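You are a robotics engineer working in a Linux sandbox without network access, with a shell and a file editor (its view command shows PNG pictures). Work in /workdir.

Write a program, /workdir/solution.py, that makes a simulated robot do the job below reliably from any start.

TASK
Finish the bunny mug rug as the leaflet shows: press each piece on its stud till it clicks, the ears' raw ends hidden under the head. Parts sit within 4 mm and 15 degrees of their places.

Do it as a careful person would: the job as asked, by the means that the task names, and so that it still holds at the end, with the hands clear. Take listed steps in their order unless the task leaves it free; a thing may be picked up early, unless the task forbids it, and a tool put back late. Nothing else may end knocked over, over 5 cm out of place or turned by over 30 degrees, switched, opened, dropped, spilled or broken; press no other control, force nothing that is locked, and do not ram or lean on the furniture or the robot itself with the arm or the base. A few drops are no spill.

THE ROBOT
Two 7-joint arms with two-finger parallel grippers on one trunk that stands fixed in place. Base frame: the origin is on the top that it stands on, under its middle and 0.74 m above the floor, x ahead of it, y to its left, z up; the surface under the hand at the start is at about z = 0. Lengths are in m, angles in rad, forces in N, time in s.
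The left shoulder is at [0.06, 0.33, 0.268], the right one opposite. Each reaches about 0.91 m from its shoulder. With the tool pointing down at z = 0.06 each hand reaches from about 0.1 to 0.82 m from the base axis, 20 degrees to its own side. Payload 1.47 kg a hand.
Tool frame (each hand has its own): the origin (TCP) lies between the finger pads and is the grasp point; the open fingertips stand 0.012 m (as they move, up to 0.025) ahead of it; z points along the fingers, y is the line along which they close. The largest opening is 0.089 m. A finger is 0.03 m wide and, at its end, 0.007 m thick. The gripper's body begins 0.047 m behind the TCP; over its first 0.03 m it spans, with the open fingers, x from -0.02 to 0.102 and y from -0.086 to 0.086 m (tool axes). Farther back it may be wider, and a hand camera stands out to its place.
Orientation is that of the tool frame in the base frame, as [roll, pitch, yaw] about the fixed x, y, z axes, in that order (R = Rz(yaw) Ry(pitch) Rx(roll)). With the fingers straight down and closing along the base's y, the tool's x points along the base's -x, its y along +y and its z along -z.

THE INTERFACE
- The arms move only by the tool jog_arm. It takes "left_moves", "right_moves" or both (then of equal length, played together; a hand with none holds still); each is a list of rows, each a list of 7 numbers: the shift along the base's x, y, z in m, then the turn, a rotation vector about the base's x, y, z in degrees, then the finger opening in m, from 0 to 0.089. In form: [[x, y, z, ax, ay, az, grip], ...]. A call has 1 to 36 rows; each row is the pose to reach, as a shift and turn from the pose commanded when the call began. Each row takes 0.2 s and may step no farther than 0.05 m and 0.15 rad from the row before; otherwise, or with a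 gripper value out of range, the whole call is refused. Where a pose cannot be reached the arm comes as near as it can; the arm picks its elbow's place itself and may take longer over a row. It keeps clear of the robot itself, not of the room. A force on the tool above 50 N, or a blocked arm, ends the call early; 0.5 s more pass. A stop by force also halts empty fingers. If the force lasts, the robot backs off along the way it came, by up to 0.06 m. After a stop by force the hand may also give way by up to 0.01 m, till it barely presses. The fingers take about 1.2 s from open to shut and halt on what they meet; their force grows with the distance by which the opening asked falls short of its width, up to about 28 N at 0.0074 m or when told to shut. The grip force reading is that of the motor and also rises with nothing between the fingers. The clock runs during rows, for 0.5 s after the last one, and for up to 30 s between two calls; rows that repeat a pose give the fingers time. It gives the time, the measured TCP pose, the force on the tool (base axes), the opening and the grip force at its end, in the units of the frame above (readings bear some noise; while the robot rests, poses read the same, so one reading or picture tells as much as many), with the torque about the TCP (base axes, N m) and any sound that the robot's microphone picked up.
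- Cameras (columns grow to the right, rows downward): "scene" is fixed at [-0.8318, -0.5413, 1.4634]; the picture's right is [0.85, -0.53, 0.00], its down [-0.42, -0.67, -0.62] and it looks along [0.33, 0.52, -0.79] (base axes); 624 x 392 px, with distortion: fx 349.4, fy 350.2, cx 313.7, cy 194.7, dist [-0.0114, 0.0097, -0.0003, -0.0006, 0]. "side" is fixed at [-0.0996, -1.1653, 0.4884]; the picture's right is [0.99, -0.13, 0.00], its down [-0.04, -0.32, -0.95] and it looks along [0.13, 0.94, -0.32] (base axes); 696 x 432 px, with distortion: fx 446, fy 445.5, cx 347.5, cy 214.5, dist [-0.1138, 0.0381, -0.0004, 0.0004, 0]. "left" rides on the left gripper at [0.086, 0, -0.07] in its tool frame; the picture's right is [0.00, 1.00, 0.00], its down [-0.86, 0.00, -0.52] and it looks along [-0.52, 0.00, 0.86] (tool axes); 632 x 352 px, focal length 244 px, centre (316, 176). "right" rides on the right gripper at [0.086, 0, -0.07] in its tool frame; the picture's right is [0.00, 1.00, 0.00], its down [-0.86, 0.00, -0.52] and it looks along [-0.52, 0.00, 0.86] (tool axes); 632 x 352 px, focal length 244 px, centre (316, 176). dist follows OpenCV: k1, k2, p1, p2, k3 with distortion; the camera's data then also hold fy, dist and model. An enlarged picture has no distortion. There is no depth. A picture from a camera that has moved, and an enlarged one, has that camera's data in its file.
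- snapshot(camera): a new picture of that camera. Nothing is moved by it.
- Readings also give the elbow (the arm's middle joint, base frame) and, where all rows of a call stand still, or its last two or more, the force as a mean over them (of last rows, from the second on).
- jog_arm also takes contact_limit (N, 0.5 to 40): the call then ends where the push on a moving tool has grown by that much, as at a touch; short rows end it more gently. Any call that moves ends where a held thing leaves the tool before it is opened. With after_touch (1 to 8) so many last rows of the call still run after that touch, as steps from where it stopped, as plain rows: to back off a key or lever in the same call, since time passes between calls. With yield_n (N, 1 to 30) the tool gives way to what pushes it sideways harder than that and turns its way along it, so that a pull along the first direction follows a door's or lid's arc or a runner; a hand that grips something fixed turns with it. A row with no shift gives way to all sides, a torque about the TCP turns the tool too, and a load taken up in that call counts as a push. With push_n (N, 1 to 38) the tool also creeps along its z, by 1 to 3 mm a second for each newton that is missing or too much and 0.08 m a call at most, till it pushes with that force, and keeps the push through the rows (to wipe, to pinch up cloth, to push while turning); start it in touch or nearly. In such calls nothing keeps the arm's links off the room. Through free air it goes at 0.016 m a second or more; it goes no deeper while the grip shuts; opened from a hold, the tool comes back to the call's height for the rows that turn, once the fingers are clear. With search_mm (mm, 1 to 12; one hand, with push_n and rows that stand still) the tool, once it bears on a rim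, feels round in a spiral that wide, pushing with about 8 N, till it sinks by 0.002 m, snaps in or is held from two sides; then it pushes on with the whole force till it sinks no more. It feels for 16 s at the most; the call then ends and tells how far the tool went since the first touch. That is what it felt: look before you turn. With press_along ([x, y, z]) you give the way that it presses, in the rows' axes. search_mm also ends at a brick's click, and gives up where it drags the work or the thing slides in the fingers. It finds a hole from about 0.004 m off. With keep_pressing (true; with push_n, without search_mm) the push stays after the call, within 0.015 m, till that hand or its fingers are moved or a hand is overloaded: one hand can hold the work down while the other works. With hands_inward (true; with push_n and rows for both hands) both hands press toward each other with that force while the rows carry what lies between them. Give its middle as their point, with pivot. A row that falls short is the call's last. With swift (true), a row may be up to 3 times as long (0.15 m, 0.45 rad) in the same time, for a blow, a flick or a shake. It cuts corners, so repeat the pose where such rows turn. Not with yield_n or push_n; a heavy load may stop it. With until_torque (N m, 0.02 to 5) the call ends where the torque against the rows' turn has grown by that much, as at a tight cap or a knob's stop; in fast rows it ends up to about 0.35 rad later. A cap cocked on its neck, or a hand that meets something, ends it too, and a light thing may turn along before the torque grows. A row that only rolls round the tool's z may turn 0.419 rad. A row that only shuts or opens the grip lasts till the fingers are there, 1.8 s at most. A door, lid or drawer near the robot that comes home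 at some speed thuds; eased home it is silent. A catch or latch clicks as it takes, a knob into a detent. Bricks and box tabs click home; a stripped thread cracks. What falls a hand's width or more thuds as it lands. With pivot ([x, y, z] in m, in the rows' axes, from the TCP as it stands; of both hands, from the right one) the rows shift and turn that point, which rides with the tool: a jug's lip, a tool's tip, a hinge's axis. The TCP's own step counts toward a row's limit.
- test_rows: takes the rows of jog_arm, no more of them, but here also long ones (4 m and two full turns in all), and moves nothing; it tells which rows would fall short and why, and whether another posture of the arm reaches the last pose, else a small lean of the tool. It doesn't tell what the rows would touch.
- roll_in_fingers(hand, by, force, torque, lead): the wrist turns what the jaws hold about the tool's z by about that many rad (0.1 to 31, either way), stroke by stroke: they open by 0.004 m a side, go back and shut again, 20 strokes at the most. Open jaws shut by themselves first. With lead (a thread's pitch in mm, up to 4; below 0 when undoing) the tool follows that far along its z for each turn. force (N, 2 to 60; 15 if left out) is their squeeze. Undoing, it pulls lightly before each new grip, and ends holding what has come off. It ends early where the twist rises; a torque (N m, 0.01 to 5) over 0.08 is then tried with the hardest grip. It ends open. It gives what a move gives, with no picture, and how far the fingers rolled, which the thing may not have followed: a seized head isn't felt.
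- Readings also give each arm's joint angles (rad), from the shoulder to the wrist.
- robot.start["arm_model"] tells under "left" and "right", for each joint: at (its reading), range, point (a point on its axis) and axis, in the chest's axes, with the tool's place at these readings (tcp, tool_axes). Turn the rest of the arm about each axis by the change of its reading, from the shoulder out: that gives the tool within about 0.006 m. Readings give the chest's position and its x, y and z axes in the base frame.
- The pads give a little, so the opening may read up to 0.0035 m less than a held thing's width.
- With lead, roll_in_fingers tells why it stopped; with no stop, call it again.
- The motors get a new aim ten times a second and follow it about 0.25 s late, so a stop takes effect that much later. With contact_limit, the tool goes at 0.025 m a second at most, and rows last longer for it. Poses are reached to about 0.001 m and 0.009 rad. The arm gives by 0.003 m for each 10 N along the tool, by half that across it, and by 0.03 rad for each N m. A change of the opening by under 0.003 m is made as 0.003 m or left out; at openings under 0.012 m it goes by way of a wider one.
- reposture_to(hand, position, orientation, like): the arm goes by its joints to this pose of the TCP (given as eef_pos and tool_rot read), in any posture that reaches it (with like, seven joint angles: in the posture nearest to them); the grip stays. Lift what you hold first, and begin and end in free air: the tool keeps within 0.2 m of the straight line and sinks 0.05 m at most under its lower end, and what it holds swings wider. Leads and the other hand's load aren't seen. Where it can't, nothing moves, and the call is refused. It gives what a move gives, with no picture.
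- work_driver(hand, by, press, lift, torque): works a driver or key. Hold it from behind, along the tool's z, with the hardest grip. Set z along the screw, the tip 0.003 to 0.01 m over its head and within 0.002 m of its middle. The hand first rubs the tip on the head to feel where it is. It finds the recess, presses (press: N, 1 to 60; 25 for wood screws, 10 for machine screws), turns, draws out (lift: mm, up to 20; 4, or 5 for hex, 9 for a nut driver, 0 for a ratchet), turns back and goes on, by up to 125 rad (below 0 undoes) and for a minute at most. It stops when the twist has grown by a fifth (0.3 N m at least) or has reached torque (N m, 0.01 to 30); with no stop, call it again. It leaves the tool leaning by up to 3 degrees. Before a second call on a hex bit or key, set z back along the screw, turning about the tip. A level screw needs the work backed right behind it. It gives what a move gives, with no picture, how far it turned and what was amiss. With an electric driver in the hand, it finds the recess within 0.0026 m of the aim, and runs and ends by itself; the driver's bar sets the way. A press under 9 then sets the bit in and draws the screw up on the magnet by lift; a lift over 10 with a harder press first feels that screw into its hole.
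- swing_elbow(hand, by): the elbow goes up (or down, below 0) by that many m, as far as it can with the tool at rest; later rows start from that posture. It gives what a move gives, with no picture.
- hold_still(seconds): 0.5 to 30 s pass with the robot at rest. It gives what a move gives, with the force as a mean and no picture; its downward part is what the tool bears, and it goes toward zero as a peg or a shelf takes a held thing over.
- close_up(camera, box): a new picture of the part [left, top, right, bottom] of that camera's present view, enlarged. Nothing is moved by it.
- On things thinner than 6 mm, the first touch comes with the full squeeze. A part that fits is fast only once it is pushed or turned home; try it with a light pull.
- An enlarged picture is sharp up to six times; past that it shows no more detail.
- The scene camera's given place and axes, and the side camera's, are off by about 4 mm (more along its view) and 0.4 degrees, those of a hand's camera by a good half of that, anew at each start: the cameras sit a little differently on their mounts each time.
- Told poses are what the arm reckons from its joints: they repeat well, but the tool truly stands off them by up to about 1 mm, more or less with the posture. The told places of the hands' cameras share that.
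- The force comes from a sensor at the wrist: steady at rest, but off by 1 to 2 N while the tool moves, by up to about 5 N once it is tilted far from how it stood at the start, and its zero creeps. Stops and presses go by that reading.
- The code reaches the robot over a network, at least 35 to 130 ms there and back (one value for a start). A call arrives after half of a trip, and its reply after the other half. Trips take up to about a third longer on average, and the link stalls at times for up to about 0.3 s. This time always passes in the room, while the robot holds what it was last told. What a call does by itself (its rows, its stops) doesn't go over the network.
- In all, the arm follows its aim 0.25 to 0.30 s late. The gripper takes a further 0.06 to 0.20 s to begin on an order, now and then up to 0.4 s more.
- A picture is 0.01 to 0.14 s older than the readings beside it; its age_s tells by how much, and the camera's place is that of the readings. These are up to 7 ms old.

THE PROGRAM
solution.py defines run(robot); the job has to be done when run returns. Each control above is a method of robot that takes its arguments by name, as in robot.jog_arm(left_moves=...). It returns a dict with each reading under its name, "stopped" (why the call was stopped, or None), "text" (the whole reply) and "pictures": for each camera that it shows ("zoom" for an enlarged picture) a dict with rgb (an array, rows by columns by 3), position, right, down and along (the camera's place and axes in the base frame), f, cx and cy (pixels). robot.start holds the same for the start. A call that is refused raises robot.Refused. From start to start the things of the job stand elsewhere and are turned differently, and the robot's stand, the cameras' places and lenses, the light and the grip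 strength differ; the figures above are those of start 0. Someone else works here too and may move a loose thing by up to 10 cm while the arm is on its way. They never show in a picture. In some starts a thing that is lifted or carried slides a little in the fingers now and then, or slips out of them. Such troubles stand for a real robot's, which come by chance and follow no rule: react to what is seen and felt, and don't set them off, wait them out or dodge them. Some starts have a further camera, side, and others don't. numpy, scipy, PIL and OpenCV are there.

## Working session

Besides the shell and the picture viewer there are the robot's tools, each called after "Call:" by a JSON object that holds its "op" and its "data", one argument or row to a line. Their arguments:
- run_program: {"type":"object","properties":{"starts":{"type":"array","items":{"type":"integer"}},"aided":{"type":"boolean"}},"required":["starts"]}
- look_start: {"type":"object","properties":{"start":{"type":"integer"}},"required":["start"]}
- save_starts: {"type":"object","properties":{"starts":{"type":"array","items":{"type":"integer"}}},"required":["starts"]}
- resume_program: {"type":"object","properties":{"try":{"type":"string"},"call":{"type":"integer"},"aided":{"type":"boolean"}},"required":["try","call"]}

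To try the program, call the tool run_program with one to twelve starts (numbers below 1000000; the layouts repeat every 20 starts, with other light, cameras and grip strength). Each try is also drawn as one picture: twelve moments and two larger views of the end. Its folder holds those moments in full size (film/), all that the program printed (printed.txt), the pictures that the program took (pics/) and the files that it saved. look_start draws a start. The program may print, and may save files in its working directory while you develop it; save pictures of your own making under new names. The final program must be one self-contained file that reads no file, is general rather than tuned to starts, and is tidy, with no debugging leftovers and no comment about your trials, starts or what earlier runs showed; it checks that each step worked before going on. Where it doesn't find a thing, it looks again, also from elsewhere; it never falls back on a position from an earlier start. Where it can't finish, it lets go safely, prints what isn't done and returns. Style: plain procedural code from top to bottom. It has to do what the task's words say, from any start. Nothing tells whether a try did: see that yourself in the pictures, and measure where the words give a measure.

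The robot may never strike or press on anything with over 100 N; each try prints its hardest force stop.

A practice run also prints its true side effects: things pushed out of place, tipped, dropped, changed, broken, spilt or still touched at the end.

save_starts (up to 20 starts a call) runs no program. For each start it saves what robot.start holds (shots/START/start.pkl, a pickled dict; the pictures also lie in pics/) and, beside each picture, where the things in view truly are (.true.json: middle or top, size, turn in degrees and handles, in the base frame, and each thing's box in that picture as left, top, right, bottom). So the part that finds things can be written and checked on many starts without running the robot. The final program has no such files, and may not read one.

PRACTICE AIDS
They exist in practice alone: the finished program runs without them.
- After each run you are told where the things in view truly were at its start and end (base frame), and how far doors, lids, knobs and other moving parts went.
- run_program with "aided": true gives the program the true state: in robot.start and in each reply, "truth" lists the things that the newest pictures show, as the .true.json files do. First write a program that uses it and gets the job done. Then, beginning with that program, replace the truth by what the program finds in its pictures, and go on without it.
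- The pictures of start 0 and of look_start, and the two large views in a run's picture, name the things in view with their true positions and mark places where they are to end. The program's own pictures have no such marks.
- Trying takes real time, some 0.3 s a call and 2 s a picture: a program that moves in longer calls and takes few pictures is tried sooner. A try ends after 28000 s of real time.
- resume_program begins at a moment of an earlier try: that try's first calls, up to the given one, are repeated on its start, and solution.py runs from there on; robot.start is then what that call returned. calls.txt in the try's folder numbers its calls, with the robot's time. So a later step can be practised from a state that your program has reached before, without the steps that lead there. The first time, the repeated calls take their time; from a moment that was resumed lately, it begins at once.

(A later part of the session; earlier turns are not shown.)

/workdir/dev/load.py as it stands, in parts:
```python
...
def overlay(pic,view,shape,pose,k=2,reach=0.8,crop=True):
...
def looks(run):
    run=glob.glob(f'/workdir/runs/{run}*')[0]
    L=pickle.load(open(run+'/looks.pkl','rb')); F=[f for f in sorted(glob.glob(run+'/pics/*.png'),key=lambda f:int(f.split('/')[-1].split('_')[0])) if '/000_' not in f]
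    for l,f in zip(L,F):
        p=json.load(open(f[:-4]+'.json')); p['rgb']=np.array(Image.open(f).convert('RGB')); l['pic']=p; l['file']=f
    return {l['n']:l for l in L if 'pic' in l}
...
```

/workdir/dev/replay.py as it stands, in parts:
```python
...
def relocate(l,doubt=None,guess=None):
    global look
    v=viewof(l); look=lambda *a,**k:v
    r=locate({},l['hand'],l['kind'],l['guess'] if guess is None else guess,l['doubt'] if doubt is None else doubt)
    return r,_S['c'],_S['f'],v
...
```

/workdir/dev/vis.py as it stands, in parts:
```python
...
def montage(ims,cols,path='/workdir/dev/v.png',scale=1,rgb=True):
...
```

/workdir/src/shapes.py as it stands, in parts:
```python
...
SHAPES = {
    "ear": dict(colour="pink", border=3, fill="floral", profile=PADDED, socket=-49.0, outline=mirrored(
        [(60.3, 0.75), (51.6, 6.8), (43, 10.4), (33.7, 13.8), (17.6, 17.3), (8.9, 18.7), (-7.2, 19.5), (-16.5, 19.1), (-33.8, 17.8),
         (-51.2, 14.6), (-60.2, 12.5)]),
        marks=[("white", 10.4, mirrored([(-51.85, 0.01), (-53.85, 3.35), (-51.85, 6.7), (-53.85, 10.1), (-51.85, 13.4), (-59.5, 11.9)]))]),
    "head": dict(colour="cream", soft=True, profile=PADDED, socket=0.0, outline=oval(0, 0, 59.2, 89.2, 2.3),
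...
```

```bash
cd /workdir && cat src/plan.py src/work.py
```

```text
# ---------------------------------------------------------------- choosing grasps

def room_map(job, piece, height):
    """For each cell of the table, the distance to the nearest thing other than this piece that stands above that height."""
    corner, size = FIELD
    free = np.ones(np.ceil(size / CELL).astype(int), np.uint8)
    for kind, pose in assembly(job) + [(other["kind"], other["pose"]) for other in job["loose"] if other is not piece]:
        if top_of(kind, pose) > height:
            cv2.fillPoly(free, [np.round((outline_of(kind, pose) - corner)[:, ::-1] / CELL).astype(np.int32)], 0)
    return cv2.distanceTransform(free, cv2.DIST_L2, 5) * CELL


def room_at(room, points):
    cells = np.clip(np.round((points[..., :2] - FIELD[0]) / CELL).astype(int), 0, np.array(room.shape) - 1)
    return room[cells[..., 0], cells[..., 1]]


def strain(job, hand, position, axes, opening):
    """Grows as a tool pose nears the limits of the arm, the robot's own posts or the leaflet; endless beyond them."""
    distance, _, wrist = posture(job, hand, position, yaw_and_lean(axes)[0])
    body = position + np.array([(x, side * y, -0.047) for side in (-1, 0, 1) for x, y in ((-0.02, 0.042 + opening / 2), (0.11, 0.04))]) @ axes.T
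    margins = np.array([0.68 - distance, (2.7 - abs(wrist)) / 10,
                        np.hypot(*((position - 0.25 * axes[:, 2])[:2] - job["foot"][hand])) - 0.185,
                        min(np.hypot(*(body[:, :2] - post).T).min() for post in (*job["foot"].values(), (0, 0))) - 0.10,
                        min(np.hypot(*(position[:2] - foot)) for other, foot in job["foot"].items() if other != hand) - 0.18,
                        job["leaflet"] - 0.012 - (body[:, 0] - 0.72 * body[:, 2]).max()])
    return np.exp(-margins / 0.03).sum() if margins.min() > 0 else np.inf


def grasp_at(hand, kind, pose, grip, turn, lift, lean=0.0):
    """The grasp of a piece at a point of its drawing; leaning fingers take it near their lower corner."""
    across = heading(turn + np.pi / 2)[:2]
    outline = rim(SHAPES[kind]["outline"], 1)[0] - grip
    between = outline[np.abs(outline @ heading(turn)[:2]) < 15] @ across
    width = np.ptp(between) / 1000
    point = placed(pose, np.append(grip + across * (between.max() + between.min()) / 2, 0))
    axes = upright(pose[3] + turn, lean)
    position = at_height(point, pose[2] + lift) - axes @ [-0.012 * np.sign(lean), 0, tip_reach(width - 0.003)]
    return dict(hand=hand, pose=pose, position=position, axes=axes, width=width, opening=width + 0.010,
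                hover=at_height(position + (pose[:3] - point) / 2, pose[2] + HOVER))


def grasp_cost(job, grasp):
    hand, axes = grasp["hand"], grasp["axes"]
    turn = np.linalg.norm(shift_to(job, hand, grasp["position"], axes)[3:])
    failures = sum(other["hand"] == hand and np.linalg.norm(other["position"] - grasp["position"]) < 0.02
                   and np.trace(other["axes"].T @ axes) > 2.95 for other in job["failed"])
    return (max(strain(job, hand, grasp[spot], axes, grasp["opening"]) for spot in ("position", "hover"))
            + 0.3 * (hand != job["hand"] or turn > 10) + 0.2 * (hand != job["hand"]) + 5 * failures)


def finger_room(room, grasp):
    tips = np.array([(x, side * (grasp["opening"] / 2 + out), tip_reach(grasp["opening"]))
                     for x in np.linspace(-0.015, 0.015, 7) for side in (-1, 1) for out in (0, 0.007)])
    return room_at(room, grasp["position"] + tips @ grasp["axes"].T)


def fitting_grasp(job, step, pose, room):
    """The best grasp with which a piece can go straight onto its stud, if it lies flat and there is one."""
    kind, options = step["kind"], []
    if pose[2] != MAT_TOP or depth_in(job["mat"], pose) < 0.008 or room_at(room, outline_of(kind, pose)).min() == 0:
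        return None
    symmetry = SHAPES[kind].get("symmetry", 1)
    for hand, flip in product(SIDE, (0, np.pi)):
        end = grasp_at(hand, kind, seat(job, step), step["grip"], step["turn"] + flip, step["lift"])
        end_cost = strain(job, hand, end["position"], end["axes"], end["opening"]) + 0.25 * (kind == "ear" and flip > 0)
        for spin in np.arange(symmetry) * 2 * np.pi / symmetry:
            grasp = grasp_at(hand, kind, flat_pose(*pose[:2], MAT_TOP, pose[3] + spin), step["grip"], step["turn"] + flip, step["lift"])
            if finger_room(room, grasp).min() > 0.002:
                options.append((grasp_cost(job, grasp) + end_cost, grasp))
    cost, grasp = min(options, key=lambda option: option[0], default=(np.inf, None))
    return dict(grasp, fits=True) if cost < 5 else None


def any_grasp(job, piece, room):
    """The best grasp for moving a piece to a handier place."""
    kind, pose, options = piece["kind"], flat_pose(*piece["pose"][:4]), []
    reach = max(SHAPES[kind]["outline"][:, 0].max() - 11, 0) // 24
    tall = room_map(job, piece, 0.028)
    for along, turn in product(24 * np.arange(-reach, reach + 1), np.radians(np.arange(0, 360, 15))):
        for hand, lean in product(SIDE, (0.0, -0.26, -0.42, 0.35)):
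            grasp = grasp_at(hand, kind, pose, (along, 0), turn, 0.003, lean)
            excess = grasp["width"] - np.ptp(SHAPES[kind]["outline"], axis=0).min() / 1000
            heel = grasp["position"] + np.array([(x, y, -0.047) for x in (0.07, 0.11) for y in (-0.04, 0, 0.04)]) @ grasp["axes"].T
            if excess < 0.018 and (lean >= 0 or room_at(tall, heel).min() > 0.02):
                crowding = np.maximum(1 - finger_room(room, grasp) / 0.004, 0).mean()
                options.append((grasp_cost(job, grasp) + 60 * max(excess, 0) + 2 * abs(lean) + abs(along) / 100 + 20 * crowding, grasp))
    cost, grasp = min(options, key=lambda option: option[0])
    return dict(grasp, fits=False) if np.isfinite(cost) else None


def choose_grasp(job, step, piece):
    room = room_map(job, piece, piece["pose"][2] + 0.002)
    return fitting_grasp(job, step, piece["pose"], room) or any_grasp(job, piece, room)


def free_spot(job, step, piece, hand):
    """A tool pose that lays the held piece on free mat near by, if possible so that it can be fitted from there."""
    here, now = tool(job, hand)
    pose, room, lean = carried(job, hand), room_map(job, piece, MAT_TOP), yaw_and_lean(now)[1]
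    opening = job["reading"][hand + "_width"] + 0.012
    drop = (now @ [-0.015 * np.sign(lean), 0, tip_reach(opening - 0.012)])[2]
    low, high = job["mat"].min(0) + 0.03, job["mat"].max(0) - 0.03
    spots = np.array(list(product(*(np.arange(low[k], high[k], 0.015) for k in (0, 1)))))
    options = []
    for turn in np.radians(np.arange(-150, 181, 30)):
        clearance = room_at(room, spots[:, None] + outline_of(piece["kind"], flat_pose(0, 0, 0, pose[3] + turn))).min(1)
        cost = np.hypot(*(spots - pose[:2]).T) + 0.02 * abs(turn) + 30 * np.maximum(0.025 - clearance, 0)
        options += [(cost[k], spots[k], turn) for k in np.flatnonzero(clearance > 0.008)]
    reachable = []
    for _, spot, turn in sorted(options, key=lambda option: option[0]):
        axes = Rotation.from_euler("z", turn).as_matrix() @ now
        position = at_height(np.append(spot, 0) - axes @ now.T @ (pose[:3] - here), MAT_TOP + 0.0005 - drop)
        if strain(job, hand, position, axes, opening) < 0.8:
            reachable.append((position, axes))
            grasp = fitting_grasp(job, step, flat_pose(*spot, MAT_TOP, pose[3] + turn), room)
            if grasp and grasp_cost(job, grasp) < 1.2:
                return position, axes
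            if len(reachable) > 300:
                break
    return reachable[0] if reachable else (at_height(here, MAT_TOP - drop), now)


# ---------------------------------------------------------------- handling the pieces

def keep_in_hand(job, hand, pose):
    here, axes = tool(job, hand)
    job["hold"] = (pose[:3] - here) @ axes, axes.T @ Rotation.from_euler("ZYX", pose[3:6]).as_matrix(), pose[6:]


def carried(job, hand):
    here, axes = tool(job, hand)
    offset, turn, stretch = job["hold"]
    return np.concatenate([here + axes @ offset, Rotation.from_matrix(axes @ turn).as_euler("ZYX"), stretch])


def holding(job, hand):
    return job["hold"] is not None and job["reading"][hand + "_width"] > job["grip"][hand] + 0.0012


def socket_of(kind, pose):
    return placed(pose, np.array([SHAPES[kind]["socket"], 0, 0]))


def lower(job, hand, position, axes, step, limit):
    """Goes down till the tool touches something or is there."""
    for _ in range(3):
        before = tool(job, hand)[0][2]
        if move(job, hand, (position, axes), step=step, contact_limit=limit) or before - tool(job, hand)[0][2] < 0.001:
            break


def let_go(job, hand, opening):
    set_grip(job, hand, opening)
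    job["hold"] = None
    here, axes = tool(job, hand)
    move(job, hand, (here + [0, 0, 0.015], axes), step=0.005)


def approach(job, step, piece):
    """Hovers over a piece and looks at it, till the grasp that suits it best is the one at hand."""
    seen_from = None
    for _ in range(6):
        grasp = choose_grasp(job, step, piece)
        if grasp is None:
            return None
        hand = grasp["hand"]
        way = shift_to(job, hand, grasp["hover"], grasp["axes"])
        if hand == seen_from and np.linalg.norm(way[:3]) < 0.02 and np.linalg.norm(way[3:]) < 20:
            return grasp
        call_up(job, hand)
        if hand not in job["mount"] and not calibrate(job, hand):
            return None
        job["grip"][hand] = min(grasp["opening"] + 0.012, WIDEST)
        if not travel(job, hand, grasp["hover"], grasp["axes"], HOVER):
            job["failed"].append(grasp)
            continue
        pose = locate(job, hand, piece["kind"], piece["pose"], (0.001, 0.08, 0.08, 0, 0))
        if pose is None:
            job["mistaken"].append((piece["kind"], piece["pose"][:2]))
            return None
        piece["pose"], seen_from = lying_at(job, *pose[[0, 1, 3]]), hand
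    return None


def pick(job, piece, grasp):
    """Takes a piece up; tells whether it is in the fingers."""
    hand, position, axes = grasp["hand"], grasp["position"], grasp["axes"]
    job["grip"][hand] = min(grasp["opening"], WIDEST)
    move(job, hand, (at_height(position, grasp["hover"][2]), axes), (position + [0, 0, 0.035], axes))
    lower(job, hand, position, axes, 0.004, 4)
    short = shift_to(job, hand, position, axes)[:3]
    if np.hypot(*short[:2]) < 0.003 and -short[2] < (0.002 if grasp["fits"] else 0.01):
        set_grip(job, hand, grasp["width"] - SQUEEZE)
        squash = min((job["reading"][hand + "_width"] + 0.0005) / grasp["width"] - 1, 0) * SHAPES[piece["kind"]].get("soft", False)
        keep_in_hand(job, hand, np.append(grasp["pose"][:6], squash * (Rotation.from_euler("z", -grasp["pose"][3]).apply(axes[:, 1])[:2]) ** 2))
    move(job, hand, (position + [0, 0, 0.015], axes), step=0.005)
    move(job, hand, (at_height(position, max(position[2] + 0.02, CARRY)), axes))
    if not holding(job, hand):
        job["failed"].append(grasp)
    return holding(job, hand)


def see_held(job, hand, kind):
    """Looks at how the piece sits in the fingers now."""
    give = 0.03 * SHAPES[kind].get("soft", False)
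    pose = locate(job, hand, kind, carried(job, hand), (0.0003, 0.02, 0.01, give, give)) if holding(job, hand) else None
    if pose is not None:
        keep_in_hand(job, hand, pose)
    return pose is not None


def see_seat(job, hand, step):
    """Looks at what bears a step's stud; gives the pose that the piece is to have, or None."""
    if step["on"] == "rug":
        base, match, _ = fit([look(job, hand)], SHAPES["rug"], flat_pose(*job["rug"][:4]),
                             np.array([0.004, 0.004, 0.001, 0.03, 0.003, 0.003, 0, 0]), (6, 3, 1.5, 0.8))
        if match[0] < 0.55:
            return None
        job["rug"] = base
    else:
        guess = seat(job, next(other for other in STEPS if other["kind"] == step["on"]))
        base = locate(job, hand, step["on"], guess, (0.001, 0.02, 0.02, 0, 0))
        if base is None:
            return None
    return seat(job, step, base)


def over_seat(job, hand, kind, target, dip=0.0):
    """The tool pose that brings the held piece to that pose, socket on stud, with its socket's end tipped down by dip."""
    here, now = tool(job, hand)
    pose = carried(job, hand)
    yaw = yaw_and_lean(now)[0] + wrap(target[3] - pose[3])
    axes = upright(yaw, -dip * np.cos(yaw - target[3]))
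    return socket_of(kind, target) - axes @ now.T @ (socket_of(kind, pose) - here), axes


def put_down(job, step, piece, hand):
    """Lays the held piece on a free spot of the mat."""
    position, axes = free_spot(job, step, piece, hand)
    travel(job, hand, position + [0, 0, 0.03], axes, CARRY)
    lower(job, hand, position, axes, 0.003, 3)
    piece["pose"] = lying_at(job, *carried(job, hand)[[0, 1, 3]])
    let_go(job, hand, job["grip"][hand] + SQUEEZE + 0.010)


def set_on_stud(job, step, piece, grasp):
    """Carries the piece over its stud, lines it up by sight and lets it down; tells whether it got that far."""
    hand, kind = grasp["hand"], step["kind"]
    position, axes = over_seat(job, hand, kind, seat(job, step))
    if not travel(job, hand, at_height(position, CARRY), axes, CARRY):
        job["failed"].append(grasp)
        return False
    for height, dip in ((0.013, 0.0), (0.007, step["dip"])):
        target = see_seat(job, hand, step)
        if target is None or not see_held(job, hand, kind):
            return False
        position, axes = over_seat(job, hand, kind, target, dip)
        if not move(job, hand, (at_height(position, tool(job, hand)[0][2]), axes), (position + [0, 0, height], axes), step=0.01):
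            return False
    floor = target[2] + 0.0005 + tip_reach(job["reading"][hand + "_width"])
    lower(job, hand, at_height(position, max(position[2] - 0.002, floor)), axes, 0.002, 3)
    let_go(job, hand, grasp["width"] + 0.004)
    piece["pose"] = target
    return True


def press(job, hand, position, axes):
    """Pushes down step by step, keeping to the spot, till a click or a firm push; then eases off the way that it came."""
    clicks, pushed, idle = job["clicks"], np.zeros(6), job["reading"][hand + "_wrist_force"][2]
    while job["clicks"] == clicks and job["reading"][hand + "_wrist_force"][2] - idle < 33 and pushed[2] > -0.03:
        shift = shift_to(job, hand, at_height(position, tool(job, hand)[0][2] - 0.0025), axes)
        pushed += shift
        if jog(job, hand, [shift / 2, shift, shift]):
            break
    jog(job, hand, [-pushed * share for share in (0.25, 0.5, 0.75, 1.0)] + [[0, 0, rise, 0, 0, 0] - pushed for rise in (0.003, 0.01, 0.02)])


def press_home(job, step, piece, hand):
    """Checks that the piece sits on its stud, the right way round, and presses it with the fingertips; tells whether it clicked."""
    kind, clicks, axes = step["kind"], job["clicks"], upright(yaw_and_lean(tool(job, hand)[1])[0])
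    job["grip"][hand] = min(job["grip"][hand] + 0.02, WIDEST)
    move(job, hand, (piece["pose"][:3] + [0, 0, 0.075], axes))
    target = see_seat(job, hand, step)
    pose = locate(job, hand, kind, piece["pose"] + [0, 0, 0.001, 0, 0, 0, 0, 0], (0.0005, 0.03, 0.03, 0, 0))
    if target is None or pose is None:
        job["known"] = False
        return False
    piece["pose"] = lying_at(job, *pose[[0, 1, 3]])
    twist = abs(wrap(pose[3] - target[3]))
    if np.hypot(*(socket_of(kind, pose) - socket_of(kind, target))[:2]) > 0.0025 or twist > (0.05 if kind == "ear" else 0.15):
        return False
    spot = placed(target, np.array([SHAPES[kind]["socket"] + step["press"], 0, 0]))
    position = at_height(spot, top_of(kind, target) + tip_reach(step["spread"]))
    set_grip(job, hand, step["spread"])
    move(job, hand, (at_height(position, tool(job, hand)[0][2]), axes), (position + [0, 0, 0.009], axes))
    lower(job, hand, position - [0, 0, 0.002], axes, 0.002, 3)
    if job["clicks"] == clicks:
        press(job, hand, position, axes)
    return job["clicks"] > clicks


def try_step(job, step):
    """One go at a step: fits its piece, or moves it to where it can be taken better. What goes amiss calls for a new survey."""
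    pieces = [piece for piece in job["loose"] if piece["kind"] == step["kind"]]
    piece = min(pieces, key=lambda piece: np.hypot(*(piece["pose"] - seat(job, step))[:2]), default=None)
    grasp = piece and approach(job, step, piece)
    if not grasp or not pick(job, piece, grasp):
        job["known"] = False
        return
    hand, clicks = grasp["hand"], job["clicks"]
    if grasp["fits"] and set_on_stud(job, step, piece, grasp):
        if job["clicks"] > clicks or press_home(job, step, piece, hand):
            job["loose"] = [other for other in job["loose"] if other is not piece]
            job["done"].append(step)
        return
    see_held(job, hand, step["kind"])
    job["known"] = holding(job, hand) and not grasp["fits"]
    if holding(job, hand):
        put_down(job, step, piece, hand)


def run(robot):
    job = dict(robot=robot, reading=robot.start, hand="left", grip=dict.fromkeys(SIDE, WIDEST), hold=None, clicks=0, mount={},
               foot={hand: np.array(robot.start["arm_model"][hand]["point"][0][:2]) for hand in SIDE},
               leaflet=0.5, known=False, surveys=0, loose=[], done=[], failed=[], mistaken=[])
    for step in STEPS:
        for _ in range(TRIES):
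            job["hold"] = None
            if not job["known"]:
                survey(job)
            if job["known"]:
                try_step(job, step)
            if step in job["done"]:
                break
        else:
            break
    park(job, job["hand"])
    missing = [step["name"] for step in STEPS if step not in job["done"]]
    print("Not done: " + ", ".join(missing) if missing else "Every piece has clicked onto its stud.")
```

```bash
cd /workdir && cat dev/tail.py dev/load.py dev/replay.py mk.sh dev/vis.py; ls runs | tail -8; ls runs/019_start0 | head
```

```text
import pickle as _pk, traceback as _tb
np.set_printoptions(suppress=True,linewidth=220,precision=1)
_L=[];_S=dict(n=0,job=None,pics=[])
def _log(*a): _L.append(f"{_S['n']:3d} "+' '.join(str(x) for x in a))
def _p(p): return 'None' if p is None else np.concatenate([p[:3]*1000,np.degrees(p[3:6]),p[6:]*100])
def _true(kind,near):
    T=[t for t in (_S['job']['reading'].get('truth') or []) if t['name'].endswith(kind)]
    if not T: return ''
    t=min(T,key=lambda t:np.hypot(*(np.array(t['centre'][:2])-near[:2])))
    return f"T({t['centre'][0]*1000:.0f},{t['centre'][1]*1000:.0f},z{t['foot_top_z'][0]*1000:.0f},y{np.degrees(wrap(np.radians(t['yaw']+90))):.0f},t{t['tilt']})"
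def _wrap(name,after,before=None):
    f=globals()[name]
    def g(*a,**k):
        if before: before(*a,**k)
        r=f(*a,**k); after(r,*a,**k); return r
    globals()[name]=g
def _st(job,h): r=job['reading']; return f"F{np.array(r[h+'_wrist_force'])} w{r[h+'_width']*1000:.1f} g{r[h+'_gripper_force']}"
_wrap('candidates',lambda r,*a,**k:_S.update(c=r[0][0]))
_wrap('fit',lambda r,*a,**k:_S.update(m=r[1]))
def _lk(r,job,hand,*a,**k):
    P=job['reading']['pictures']; _S['pics'].append(dict(n=_S['n'],hand=hand,tool=tool(job,hand),w=job['reading'][hand+'_width'],mount=job['mount'].get(hand,np.zeros(6)),truth=job['reading'].get('truth')))
_wrap('look',_lk)
def _lc(r,job,hand,kind,guess,doubt):
    _S['pics'][-1].update(kind=kind,guess=guess,doubt=doubt,found=r)
    _log('  locate',kind,'None' if r is None else _p(r-guess),'@',_p(guess)[:4],f"s{_S['c']:.2f} m",(_S['m']*100).astype(int),_true(kind,guess))
_wrap('locate',_lc)
_wrap('see_seat',lambda r,job,hand,step:_log('  seat',None if r is None else _p(r)[:4],'rug',_p(job['rug'])[:6],(_S['m'][:2]*100).astype(int),_true('rug',job['rug'])))
_wrap('survey',lambda r,job:_log('SURVEY',job['known'],'rug',_p(job['rug'])[:4] if 'rug' in job else '','mat',job['mat'].min(0)*1000,job['mat'].max(0)*1000,' '.join(f"{p['kind']}({p['pose'][0]*1000:.0f},{p['pose'][1]*1000:.0f})" for p in job['loose'])))
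_wrap('calibrate',lambda r,job,hand:_log('cal',hand,r,_p(job['rug'])[:4],job['mount'].get(hand,np.zeros(6))*1000,(_S['m'][:2]*100).astype(int)))
_wrap('travel',lambda r,job,hand,p,A,*a:r or _log('TRAVEL FAILED',hand,p*1000,np.degrees(yaw_and_lean(A)),shift_to(job,hand,p,A)*[1000,1000,1000,1,1,1],job['reading'][hand+'_joint angles']))
def _ap(r,job,step,piece):
    if r is None: return _log(' approach None')
    y,l=yaw_and_lean(r['axes']); d,_,w=posture(job,r['hand'],r['position'],y)
    _log(' grasp',r['hand'],'fits' if r['fits'] else 'SHIFT',f"r{d:.3f} wrist{np.degrees(w):.0f} lean{l:.2f} W{r['width']*1000:.1f}")
_wrap('approach',_ap)
_wrap('pick',lambda r,job,piece,g:_log(' pick',r,_st(job,g['hand'])))
_wrap('lower',lambda r,job,hand,p,A,*a:_log('  lower left',-shift_to(job,hand,p,A)[:3]*1000,_st(job,hand)))
_wrap('put_down',lambda r,job,step,piece,hand:_log(' put down',_p(piece['pose'])[:4]))
_wrap('press_home',lambda r,*a:_log(' press_home',r))
_wrap('press',lambda r,job,hand,*a:_log('  press',_S['f']),lambda *a:_S.update(f=[]))
_wrap('try_step',lambda r,job,step:(_log(' ->',r,step in job['done'],'t',job['reading'].get('time_s')),_save()),lambda job,step:_log('STEP',step['name']))
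def _jog(r,job,hand,shifts,**k):
    _S.setdefault('f',[]).append(round(job['reading'][hand+'_wrist_force'][2]))
    h=[l for l in job['reading']['text'].splitlines() if 'heard' in l]
    if h or (r and 'contact_limit' not in k): _log('   !',r,h)
_wrap('jog',_jog)
_wrap('call_up',lambda *a:0,lambda job,hand:_S.update(job=job))
class _Count:
    def __init__(s,r): s.r=r
    def __getattr__(s,n):
        a=getattr(s.r,n)
        if n in('start','Refused'): return a
        def g(*x,**k): _S['n']+=1; return a(*x,**k)
        return g
def _save():
    open('log.txt','w').write('\n'.join(_L)+'\n'); _pk.dump(_S['pics'],open('looks.pkl','wb'))
_run=run
TRIES=5
def run(robot):
    try: _run(_Count(robot))
    except Exception: _log(_tb.format_exc()); print(_tb.format_exc()[-600:])
    _save(); print('calls',_S['n'],'surveys',_S['job']['surveys'],'steps',sum(' STEP' in l for l in _L))
import sys,pickle,glob,json,time; sys.path.insert(0,'/workdir/dev')
from vis import *
for f in ('head0','motion','shapes','vision','find','plan','work'): exec(open(f'/workdir/src/{f}.py').read())
np.set_printoptions(suppress=True,linewidth=200,precision=2)
def overlay(pic,view,shape,pose,k=2,reach=0.8,crop=True):
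    im=cv2.resize(pic['rgb'],None,fx=k,fy=k,interpolation=cv2.INTER_CUBIC).copy()
    P=project(view,placed(pose,edges(shape,pose,view['eye'])[0]))
    t=trace(view,shape,pose,reach)
    for p in P: cv2.circle(im,tuple(int(round(x*16)) for x in np.clip((p+.5)*k-.5,-1e4,1e4)),12,(255,255,0),-1,cv2.LINE_AA,4)
    for p,m in zip(t['pixels'],misses(view,t,pose)):
        if abs(m)>0.3: cv2.circle(im,tuple(int(round(x*16)) for x in (p+.5)*k-.5),16,(255,0,0),-1,cv2.LINE_AA,4)
    if crop:
        a=np.maximum(P.min(0)*k-15,0).astype(int); b=(P.max(0)*k+15).astype(int); im=im[a[1]:b[1],a[0]:b[0]]
    return im
def tpose(t):
    n=t['name'].split()[-1]
    return np.array([*t['centre'][:2],t['foot_top_z'][0],np.radians(t['yaw']+90),0,0,0,0])

def withmask(pic,here,A,w,mount=np.zeros(6)):
    v=remounted(prepared(pic),mount); v['fingers']=finger_mask(v,here,A,w); return v
def toolof(pic):
    ax=np.array([pic['right'],pic['down'],pic['along']]).T; A=ax@CAMERA_AXES.T
    return np.array(pic['position'])-A@CAMERA_AT,A
from PIL import Image
def looks(run):
    run=glob.glob(f'/workdir/runs/{run}*')[0]
    L=pickle.load(open(run+'/looks.pkl','rb')); F=[f for f in sorted(glob.glob(run+'/pics/*.png'),key=lambda f:int(f.split('/')[-1].split('_')[0])) if '/000_' not in f]
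    for l,f in zip(L,F):
        p=json.load(open(f[:-4]+'.json')); p['rgb']=np.array(Image.open(f).convert('RGB')); l['pic']=p; l['file']=f
    return {l['n']:l for l in L if 'pic' in l}
def viewof(l,mount=None): return withmask(l['pic'],*l['tool'],l['w'],l['mount'] if mount is None else mount)
exec(open('/workdir/dev/load.py').read())
_S={}
_c,_f=candidates,fit
def candidates(*a,**k): r=_c(*a,**k); _S['c']=r[0]; return r
def fit(*a,**k): r=_f(*a,**k); _S['f']=r; return r
def relocate(l,doubt=None,guess=None):
    global look
    v=viewof(l); look=lambda *a,**k:v
    r=locate({},l['hand'],l['kind'],l['guess'] if guess is None else guess,l['doubt'] if doubt is None else doubt)
    return r,_S['c'],_S['f'],v
def truthof(l,p):
    T=[t for t in l['truth'] or [] if t['name'].endswith(l['kind'])]
    return min(T,key=lambda t:np.hypot(*(np.array(t['centre'][:2])-p[:2]))) if T else None
if __name__=='__main__':
  for run in sys.argv[1].split(','):
    for n,l in looks(run).items():
        if l.get('kind') in sys.argv[2].split(','):
            r,c,f,v=relocate(l); t=truthof(l,f[0]); g=tpose(t) if t else f[0]
            held=l['doubt'][1]<0.06
            print(run,n,l['kind'],'ok  ' if r is not None else 'NONE',f"w{l['w']*1000:.0f} s{c[0]:.2f}",'coarse',(c[1][:2]-g[:2])*1000,'fit',np.round((f[0]-g)[:3]*1000,1),np.round(np.degrees([wrap(f[0][3]-g[3]),*f[0][4:6]]),1),(f[1]*100).astype(int),'tilt',t and t['tilt'])
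#!/bin/bash
cd /workdir; cat src/head0.py src/motion.py src/shapes.py src/vision.py src/find.py src/plan.py src/work.py $1 > solution.py
import cv2,numpy as np
def montage(ims,cols,path='/workdir/dev/v.png',scale=1,rgb=True):
    h=max(i.shape[0] for i in ims);w=max(i.shape[1] for i in ims)
    rows=-(-len(ims)//cols)
    M=np.zeros((rows*h,cols*w,3),np.uint8)
    for k,i in enumerate(ims):
        if i.ndim==2:i=np.dstack([i]*3)
        M[k//cols*h:k//cols*h+i.shape[0],k%cols*w:k%cols*w+i.shape[1]]=np.clip(i,0,255)
    if scale!=1:M=cv2.resize(M,None,fx=scale,fy=scale,interpolation=cv2.INTER_AREA)
    cv2.imwrite(path,M[...,::-1] if rgb else M)
013_start0
014_start0
015_start0
016_start0
017_start0
018_start0
019_start0
019_start19
calls.txt
film
film.png
log.txt
looks.pkl
pics
printed.txt
solution.py
```

```bash
cd /workdir && grep -v "  seat" runs/019_start19/log.txt | cut -c1-190 | sed 's/  */ /g' | tail -n 150
```

```text
 31 SURVEY True rug [388.4 22.4 3. 0. ] mat [ 198. -364.] [564. 399.5] ear(380,351) ear(206,-75) eye(303,-356) eye(374,-154) head(231,250) paw(260,-277) paw(496,302) bow(296,375) nose
 31 STEP left ear
 49 cal left True [388.2 19.8 3.8 -0.2] [-0.1 -1.1 -4. 1.3 1.3 3.8] [95 84]
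 54 locate ear [-1.4 -0.3 2.4 1.3 -1.2 0.3 0. 0. ] @ [379.5 351.5 3. 100.4] s0.70 m [100 64] T(378,350,z3,y102,t0)
 54 grasp left fits r0.318 wrist97 lean-0.00 W39.0
 56 lower left [ 0.3 -0.1 -0.1] F[ 0.2 -0.1 0.4] w48.8 g0.1
 59 pick False F[0.1 0.1 0.4] w28.8 g0.0
 59 -> None False t 145.4
 85 SURVEY True rug [387. 20.3 3. -0.4] mat [ 199.5 -355. ] [565.5 399.5] ear(332,266) ear(207,-66) eye(303,-348) eye(375,-145) head(230,248) paw(496,299) paw(261,-270) bow(294,375) no
 85 STEP left ear
 94 locate ear [-1. 2.7 2.2 1.6 -1.1 0.4 0. 0. ] @ [331.5 266. 3. 100.4] s0.67 m [100 64] T(330,267,z3,y102,t0)
 94 grasp left fits r0.275 wrist114 lean-0.00 W39.0
 96 lower left [ 0.2 0.2 -0.5] F[-0.2 -0.2 0.5] w48.8 g0.1
 99 pick True F[ 0.1 0. -0.1] w38.8 g25.0
104 locate ear [ 0. -0.5 -0.3 0.2 -0.9 -0.1 0. 0. ] @ [441.6 102.6 46.5 -0.3] s0.48 m [86 76] T(440,102,z46,y0,t0)
107 locate ear [ 0.9 0.1 -0.1 0.1 0.6 -0. 0. 0. ] @ [440.2 103.1 23.8 -0.7] s0.48 m [84 74] T(439,103,z24,y0,t0)
110 lower left [ 0.8 -0.3 1. ] F[0.2 0.1 2.9] w38.8 g24.6
115 locate ear [-0.9 -0.3 -0.1 -0.3 1.6 -0.2 0. 0. ] @ [441.2 103.1 10.9 -0.3] s0.63 m [93 72] T(438,103,z10,y0,t1)
119 lower left [ 0.6 -0.1 3.1] F[ 0.1 -0.1 0.6] w0.0 g22.2
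123 ! None ['heard: snap']
124 press [4, 11, 14, 18, 0]
124 press_home True
124 -> None True t 269.6
124 STEP right ear
128 locate ear [ 1.4 -3.6 1.2 -0.2 -0. -1.6 0. 0. ] @ [207. -65.5 3. 121.2] s0.74 m [98 33] T(206,-68,z3,y121,t0)
128 grasp left fits r0.420 wrist11 lean-0.00 W39.0
130 lower left [ 0.1 -0.1 -0.3] F[0. 0. 0.2] w48.8 g0.1
133 pick True F[ 0. -0.1 0. ] w38.8 g25.6
138 locate ear [ 3. -0.5 0.1 0.1 -0.2 -0.1 0. 0. ] @ [440.3 60.7 47.2 0.2] s0.56 m [82 13] T(443,61,z47,y1,t0)
141 locate ear [-0.6 -0.3 -0.1 0.2 -0.3 0. 0. 0. ] @ [439.3 60.5 22.3 -0.3] s0.54 m [93 18] T(439,61,z22,y0,t0)
145 lower left [ 0.6 -0.4 3.3] F[-0.5 -0.2 1. ] w38.8 g25.1
150 locate ear [ 0.2 -0. 0.5 0.2 -0.7 0.1 0. 0. ] @ [439.8 60.5 10.4 0. ] s0.63 m [93 35] T(440,61,z10,y0,t1)
154 lower left [0.6 0.5 3.4] F[-0.4 0. 1.2] w0.0 g19.9
158 ! None ['heard: snap']
159 press [5, 12, 16, 20, 0]
159 press_home True
159 -> None True t 318.5
159 STEP head
163 locate head [ 0.1 -2.3 1.3 0.1 -0.1 -0.5 0. 0. ] @ [229.5 248. 3. 22.5] s0.84 m [100 100 88 96 100 96] T(228,247,z3,y23,t0)
163 grasp left fits r0.189 wrist-41 lean-0.00 W59.2
165 lower left [-0.5 0.1 0.4] F[-0.2 0.2 0.4] w69.2 g0.0
168 pick True F[ 0.1 0.1 -0.3] w50.4 g4.2
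173 locate head [ 1. 1.2 -0. 0.4 0.5 -0.3 -1. -0.3] @ [360.1 81.4 49.7 -0.3] s0.62 m [ 97 100 40 92 100 96] T(360,83,z49,y0,t0)
176 locate head [-0.2 0. -0. -0.1 0.1 -0.2 -0.5 0.6] @ [360.2 80.3 33.6 0.1] s0.60 m [ 95 100 48 92 100 100] T(359,81,z33,y0,t1)
179 lower left [ 0.2 -0.2 3.6] F[-0.2 0.3 0.7] w50.4 g5.0
184 locate head [ 0.5 -0.2 0.9 0.1 0.3 -0.3 0. 0. ] @ [359.7 80.3 21.1 -0.1] s0.69 m [ 98 96 70 100 96 96] T(359,81,z22,y0,t0)
188 lower left [-0.1 -0.3 3.5] F[-0.2 0.4 1.3] w29.6 g0.1
191 ! None ['heard: snap']
192 press [6, 14, 20, 0]
192 press_home True
192 -> None True t 364.1
192 STEP nose
196 locate nose [ 4.1 -0.8 0.2 0. 0.4 -0.2 0. 0. ] @ [508.5 -41.5 3. 0. ] s0.90 m [88] T(511,-42,z3,y-122,t0)
196 grasp left fits r0.589 wrist-111 lean-0.00 W15.4
198 lower left [-0.3 0. -0.2] F[-0.1 -0.1 0.4] w25.6 g0.1
201 pick True F[-0.2 0. 0. ] w15.6 g25.6
205 locate head [ 0.7 -0.2 0.8 0.2 -0.6 0.3 0. 0. ] @ [360.3 80.6 20.2 -0.1] s0.67 m [85 55 92 92 88 88] T(360,80,z21,y0,t0)
206 locate nose [ 2.2 -1.5 0. 0. -0.1 0. 0. 0. ] @ [352.2 80.9 47.9 -0.1] s0.50 m [63] T(353,81,z48,y28,t0)
208 locate head [ 0.9 -0.2 0.6 -0. -0.8 0.4 0. 0. ] @ [360.3 80.6 20.2 -0.1] s0.65 m [88 62 85 92 88 80] T(360,80,z21,y0,t0)
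209 locate nose None @ [354.5 79.5 44.5 -0.1] s0.49 m [47] T(353,81,z44,y28,t1)
210 locate nose None @ [354.5 79.5 44.5 -0.1] s0.49 m [39] T(353,81,z44,y28,t1)
215 lower left [ 0.1 -0.1 2. ] F[-0.5 -0.3 0.4] w15.6 g25.9
217 put down [244.6 79.9 3. 0.2]
217 -> None False t 399.3
246 SURVEY True rug [387. 18.9 3. -0.6] mat [ 198. -362.5] [565.5 398. ] eye(303,-355) eye(374,-152) paw(496,299) paw(261,-277) bow(294,375) nose(246,83) carrot(468,-248)
246 STEP nose
260 cal right True [386.3 17. 2.9 -0.2] [-0.2 -1.9 -2.7 6. 1. 1. ] [90 82]
264 locate nose [-3.1 -2.8 0.1 0. -0.1 0.1 0. 0. ] @ [246. 83. 3. 0.] s0.88 m [98] T(243,81,z3,y28,t0)
264 grasp right fits r0.443 wrist-37 lean-0.00 W15.4
266 lower left [ 0.4 0.6 -0.1] F[ 0. -0.3 0. ] w25.6 g0.0
269 pick True F[-0.1 0.3 -0.4] w15.6 g26.1
272 locate head [ 0.4 -0.1 0.8 0.2 -0.5 0.2 0. 0. ] @ [358.7 79. 19.3 -0.2] s0.66 m [ 89 59 85 88 100 88] T(360,80,z21,y0,t0)
273 locate nose None @ [351.7 78.5 47.5 0.1] s0.48 m [41] T(352,80,z48,y-2,t0)
274 locate nose None @ [351.7 78.5 47.5 0.1] s0.48 m [34] T(352,80,z48,y-2,t0)
278 lower left [0.3 0.7 2. ] F[0.4 0.1 0.4] w15.6 g26.0
280 put down [243.4 73.3 3. -0.1]
280 -> None False t 520.3
307 SURVEY True rug [387.7 17.9 3. -0.4] mat [ 197.2 -360.6] [568. 400.2] eye(303,-352) eye(375,-149) paw(260,-274) paw(496,300) bow(294,375) nose(246,74) carrot(470,-244)
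307 STEP nose
311 locate nose [-1.3 0.2 0.3 0. -0.1 0. 0. 0. ] @ [246. 74. 3. 0.] s0.90 m [98] T(244,74,z3,y-2,t0)
311 grasp left fits r0.311 wrist55 lean-0.00 W15.4
313 lower left [-0.5 -0.1 0.2] F[-0.4 -0.1 -0.1] w25.2 g0.0
316 pick True F[-0.2 0.1 -0.3] w15.6 g26.4
320 locate head [ 0.6 0.2 1.1 0.3 -0.7 0.2 0. 0. ] @ [360.3 80. 19.4 -0.4] s0.68 m [86 70 81 80 96 88] T(360,80,z21,y0,t0)
321 locate nose None @ [353.3 79.3 47.5 -0.6] s0.50 m [38] T(352,79,z47,y-2,t0)
322 locate nose None @ [353.3 79.3 47.5 -0.6] s0.49 m [38] T(352,79,z47,y-2,t0)
327 lower left [-0.2 -0.2 2.1] F[-0.3 -0.1 0.5] w15.6 g26.3
329 put down [242. 74.2 3. -0.6]
329 -> None False t 610.1
357 SURVEY True rug [387.9 18.3 3. -0.4] mat [ 196.5 -359.5] [565.5 398. ] eye(303,-350) eye(375,-149) paw(496,299) paw(260,-274) bow(296,375) nose(243,74) carrot(468,-244)
357 STEP nose
361 locate nose [-2.5 -1.8 0.1 0. -0.4 -0.2 0. 0. ] @ [243. 74. 3. 0.] s0.89 m [96] T(241,74,z3,y-2,t0)
361 grasp right fits r0.435 wrist-36 lean-0.00 W15.4
363 lower left [0.7 0.1 0.2] F[-0.2 -0.1 -0.3] w25.2 g0.0
366 pick True F[ 0.2 0.1 -0.2] w15.2 g27.2
370 locate head [-1.4 -1.6 0.6 0.5 -0.6 0.2 0. 0. ] @ [360.6 80.4 19.4 -0.4] s0.64 m [ 90 51 65 96 100 88] T(360,80,z21,y0,t0)
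371 locate nose None @ [353. 80.8 47.2 -0.4] s0.46 m [43] T(354,81,z47,y-33,t1)
372 locate nose [ 7.7 -0.4 -0.1 0. 0. -0. 0. 0. ] @ [353. 80.8 47.2 -0.4] s0.46 m [51] T(354,81,z47,y-33,t1)
377 lower left [ 0.3 -0.2 1.8] F[0.1 0.3 0.2] w15.2 g26.9
379 put down [361.9 195.3 3. -0.3]
379 -> None False t 706.0
406 SURVEY True rug [387.1 18.4 3. -0.4] mat [ 198. -359.5] [565.5 399.5] eye(302,-350) eye(374,-148) paw(260,-274) paw(496,299) bow(296,375) nose(356,196) carrot(470,-246)
406 STEP nose
410 locate nose [ 0.6 0.5 0.2 0. -0. -0.5 0. 0. ] @ [355.5 195.5 3. 0. ] s0.90 m [98] T(355,196,z3,y-33,t0)
410 grasp left fits r0.319 wrist-36 lean-0.00 W15.4
412 lower left [ 0.1 -0. -0.1] F[-0.6 -0.1 -0.3] w25.6 g0.0
415 pick True F[-0.2 -0.1 -0.6] w15.6 g25.9
419 locate head [ 1.3 -0. 1.5 0.3 -0.6 0.4 0. 0. ] @ [359.7 80.4 19.4 -0.4] s0.68 m [ 87 62 88 88 100 88] T(360,80,z21,y0,t0)
420 locate nose None @ [352.9 80.4 47.1 -0.5] s0.47 m [33] T(352,80,z47,y26,t0)
421 locate nose None @ [352.9 80.4 47.1 -0.5] s0.47 m [38] T(352,80,z47,y26,t0)
426 lower left [ 0.4 -0.6 2. ] F[-0.6 -0.1 -0.1] w15.6 g25.1
428 put down [243.4 74.9 3. -0.5]
428 -> None False t 798.7
```

```bash
cd /workdir && cat > dev/t20.py <<'E'
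exec(open('/workdir/dev/replay.py').read().split("if __name__")[0])
ims=[]
for run,ns in (('019_start19',(206,209,273,321,371)),('019_start0',(317,366,405))):
    L=looks(run)
    for n in ns:
        if n not in L: print('no',n); continue
        l=L[n]; r,c,f,v=relocate(l)
        ims.append(overlay(l['pic'],v,SHAPES[l['kind']],f[0],k=1,crop=False))
        print(run,n,l['kind'],l['pic']['rgb'].shape,f[1],(f[0]-l['guess'])[:3]*1000)
montage(ims,2)
E
python3 dev/t20.py
```

```text
019_start19 206 nose (352, 632, 3) [0.63] [ 2.24 -1.47  0.03]
019_start19 209 nose (352, 632, 3) [0.48] [1.49 0.65 0.01]
019_start19 273 nose (352, 632, 3) [0.42] [ 4.28 -4.47  0.01]
019_start19 321 nose (352, 632, 3) [0.39] [ 2.07 -3.42  0.05]
019_start19 371 nose (352, 632, 3) [0.43] [ 7.81 -1.45 -0.05]
019_start0 317 nose (352, 632, 3) [0.28] [12.2   3.17  0.04]
019_start0 366 nose (352, 632, 3) [0.53] [0.76 0.33 0.  ]
019_start0 405 eye (352, 632, 3) [0.07] [-10.17  20.13  -0.13]
```

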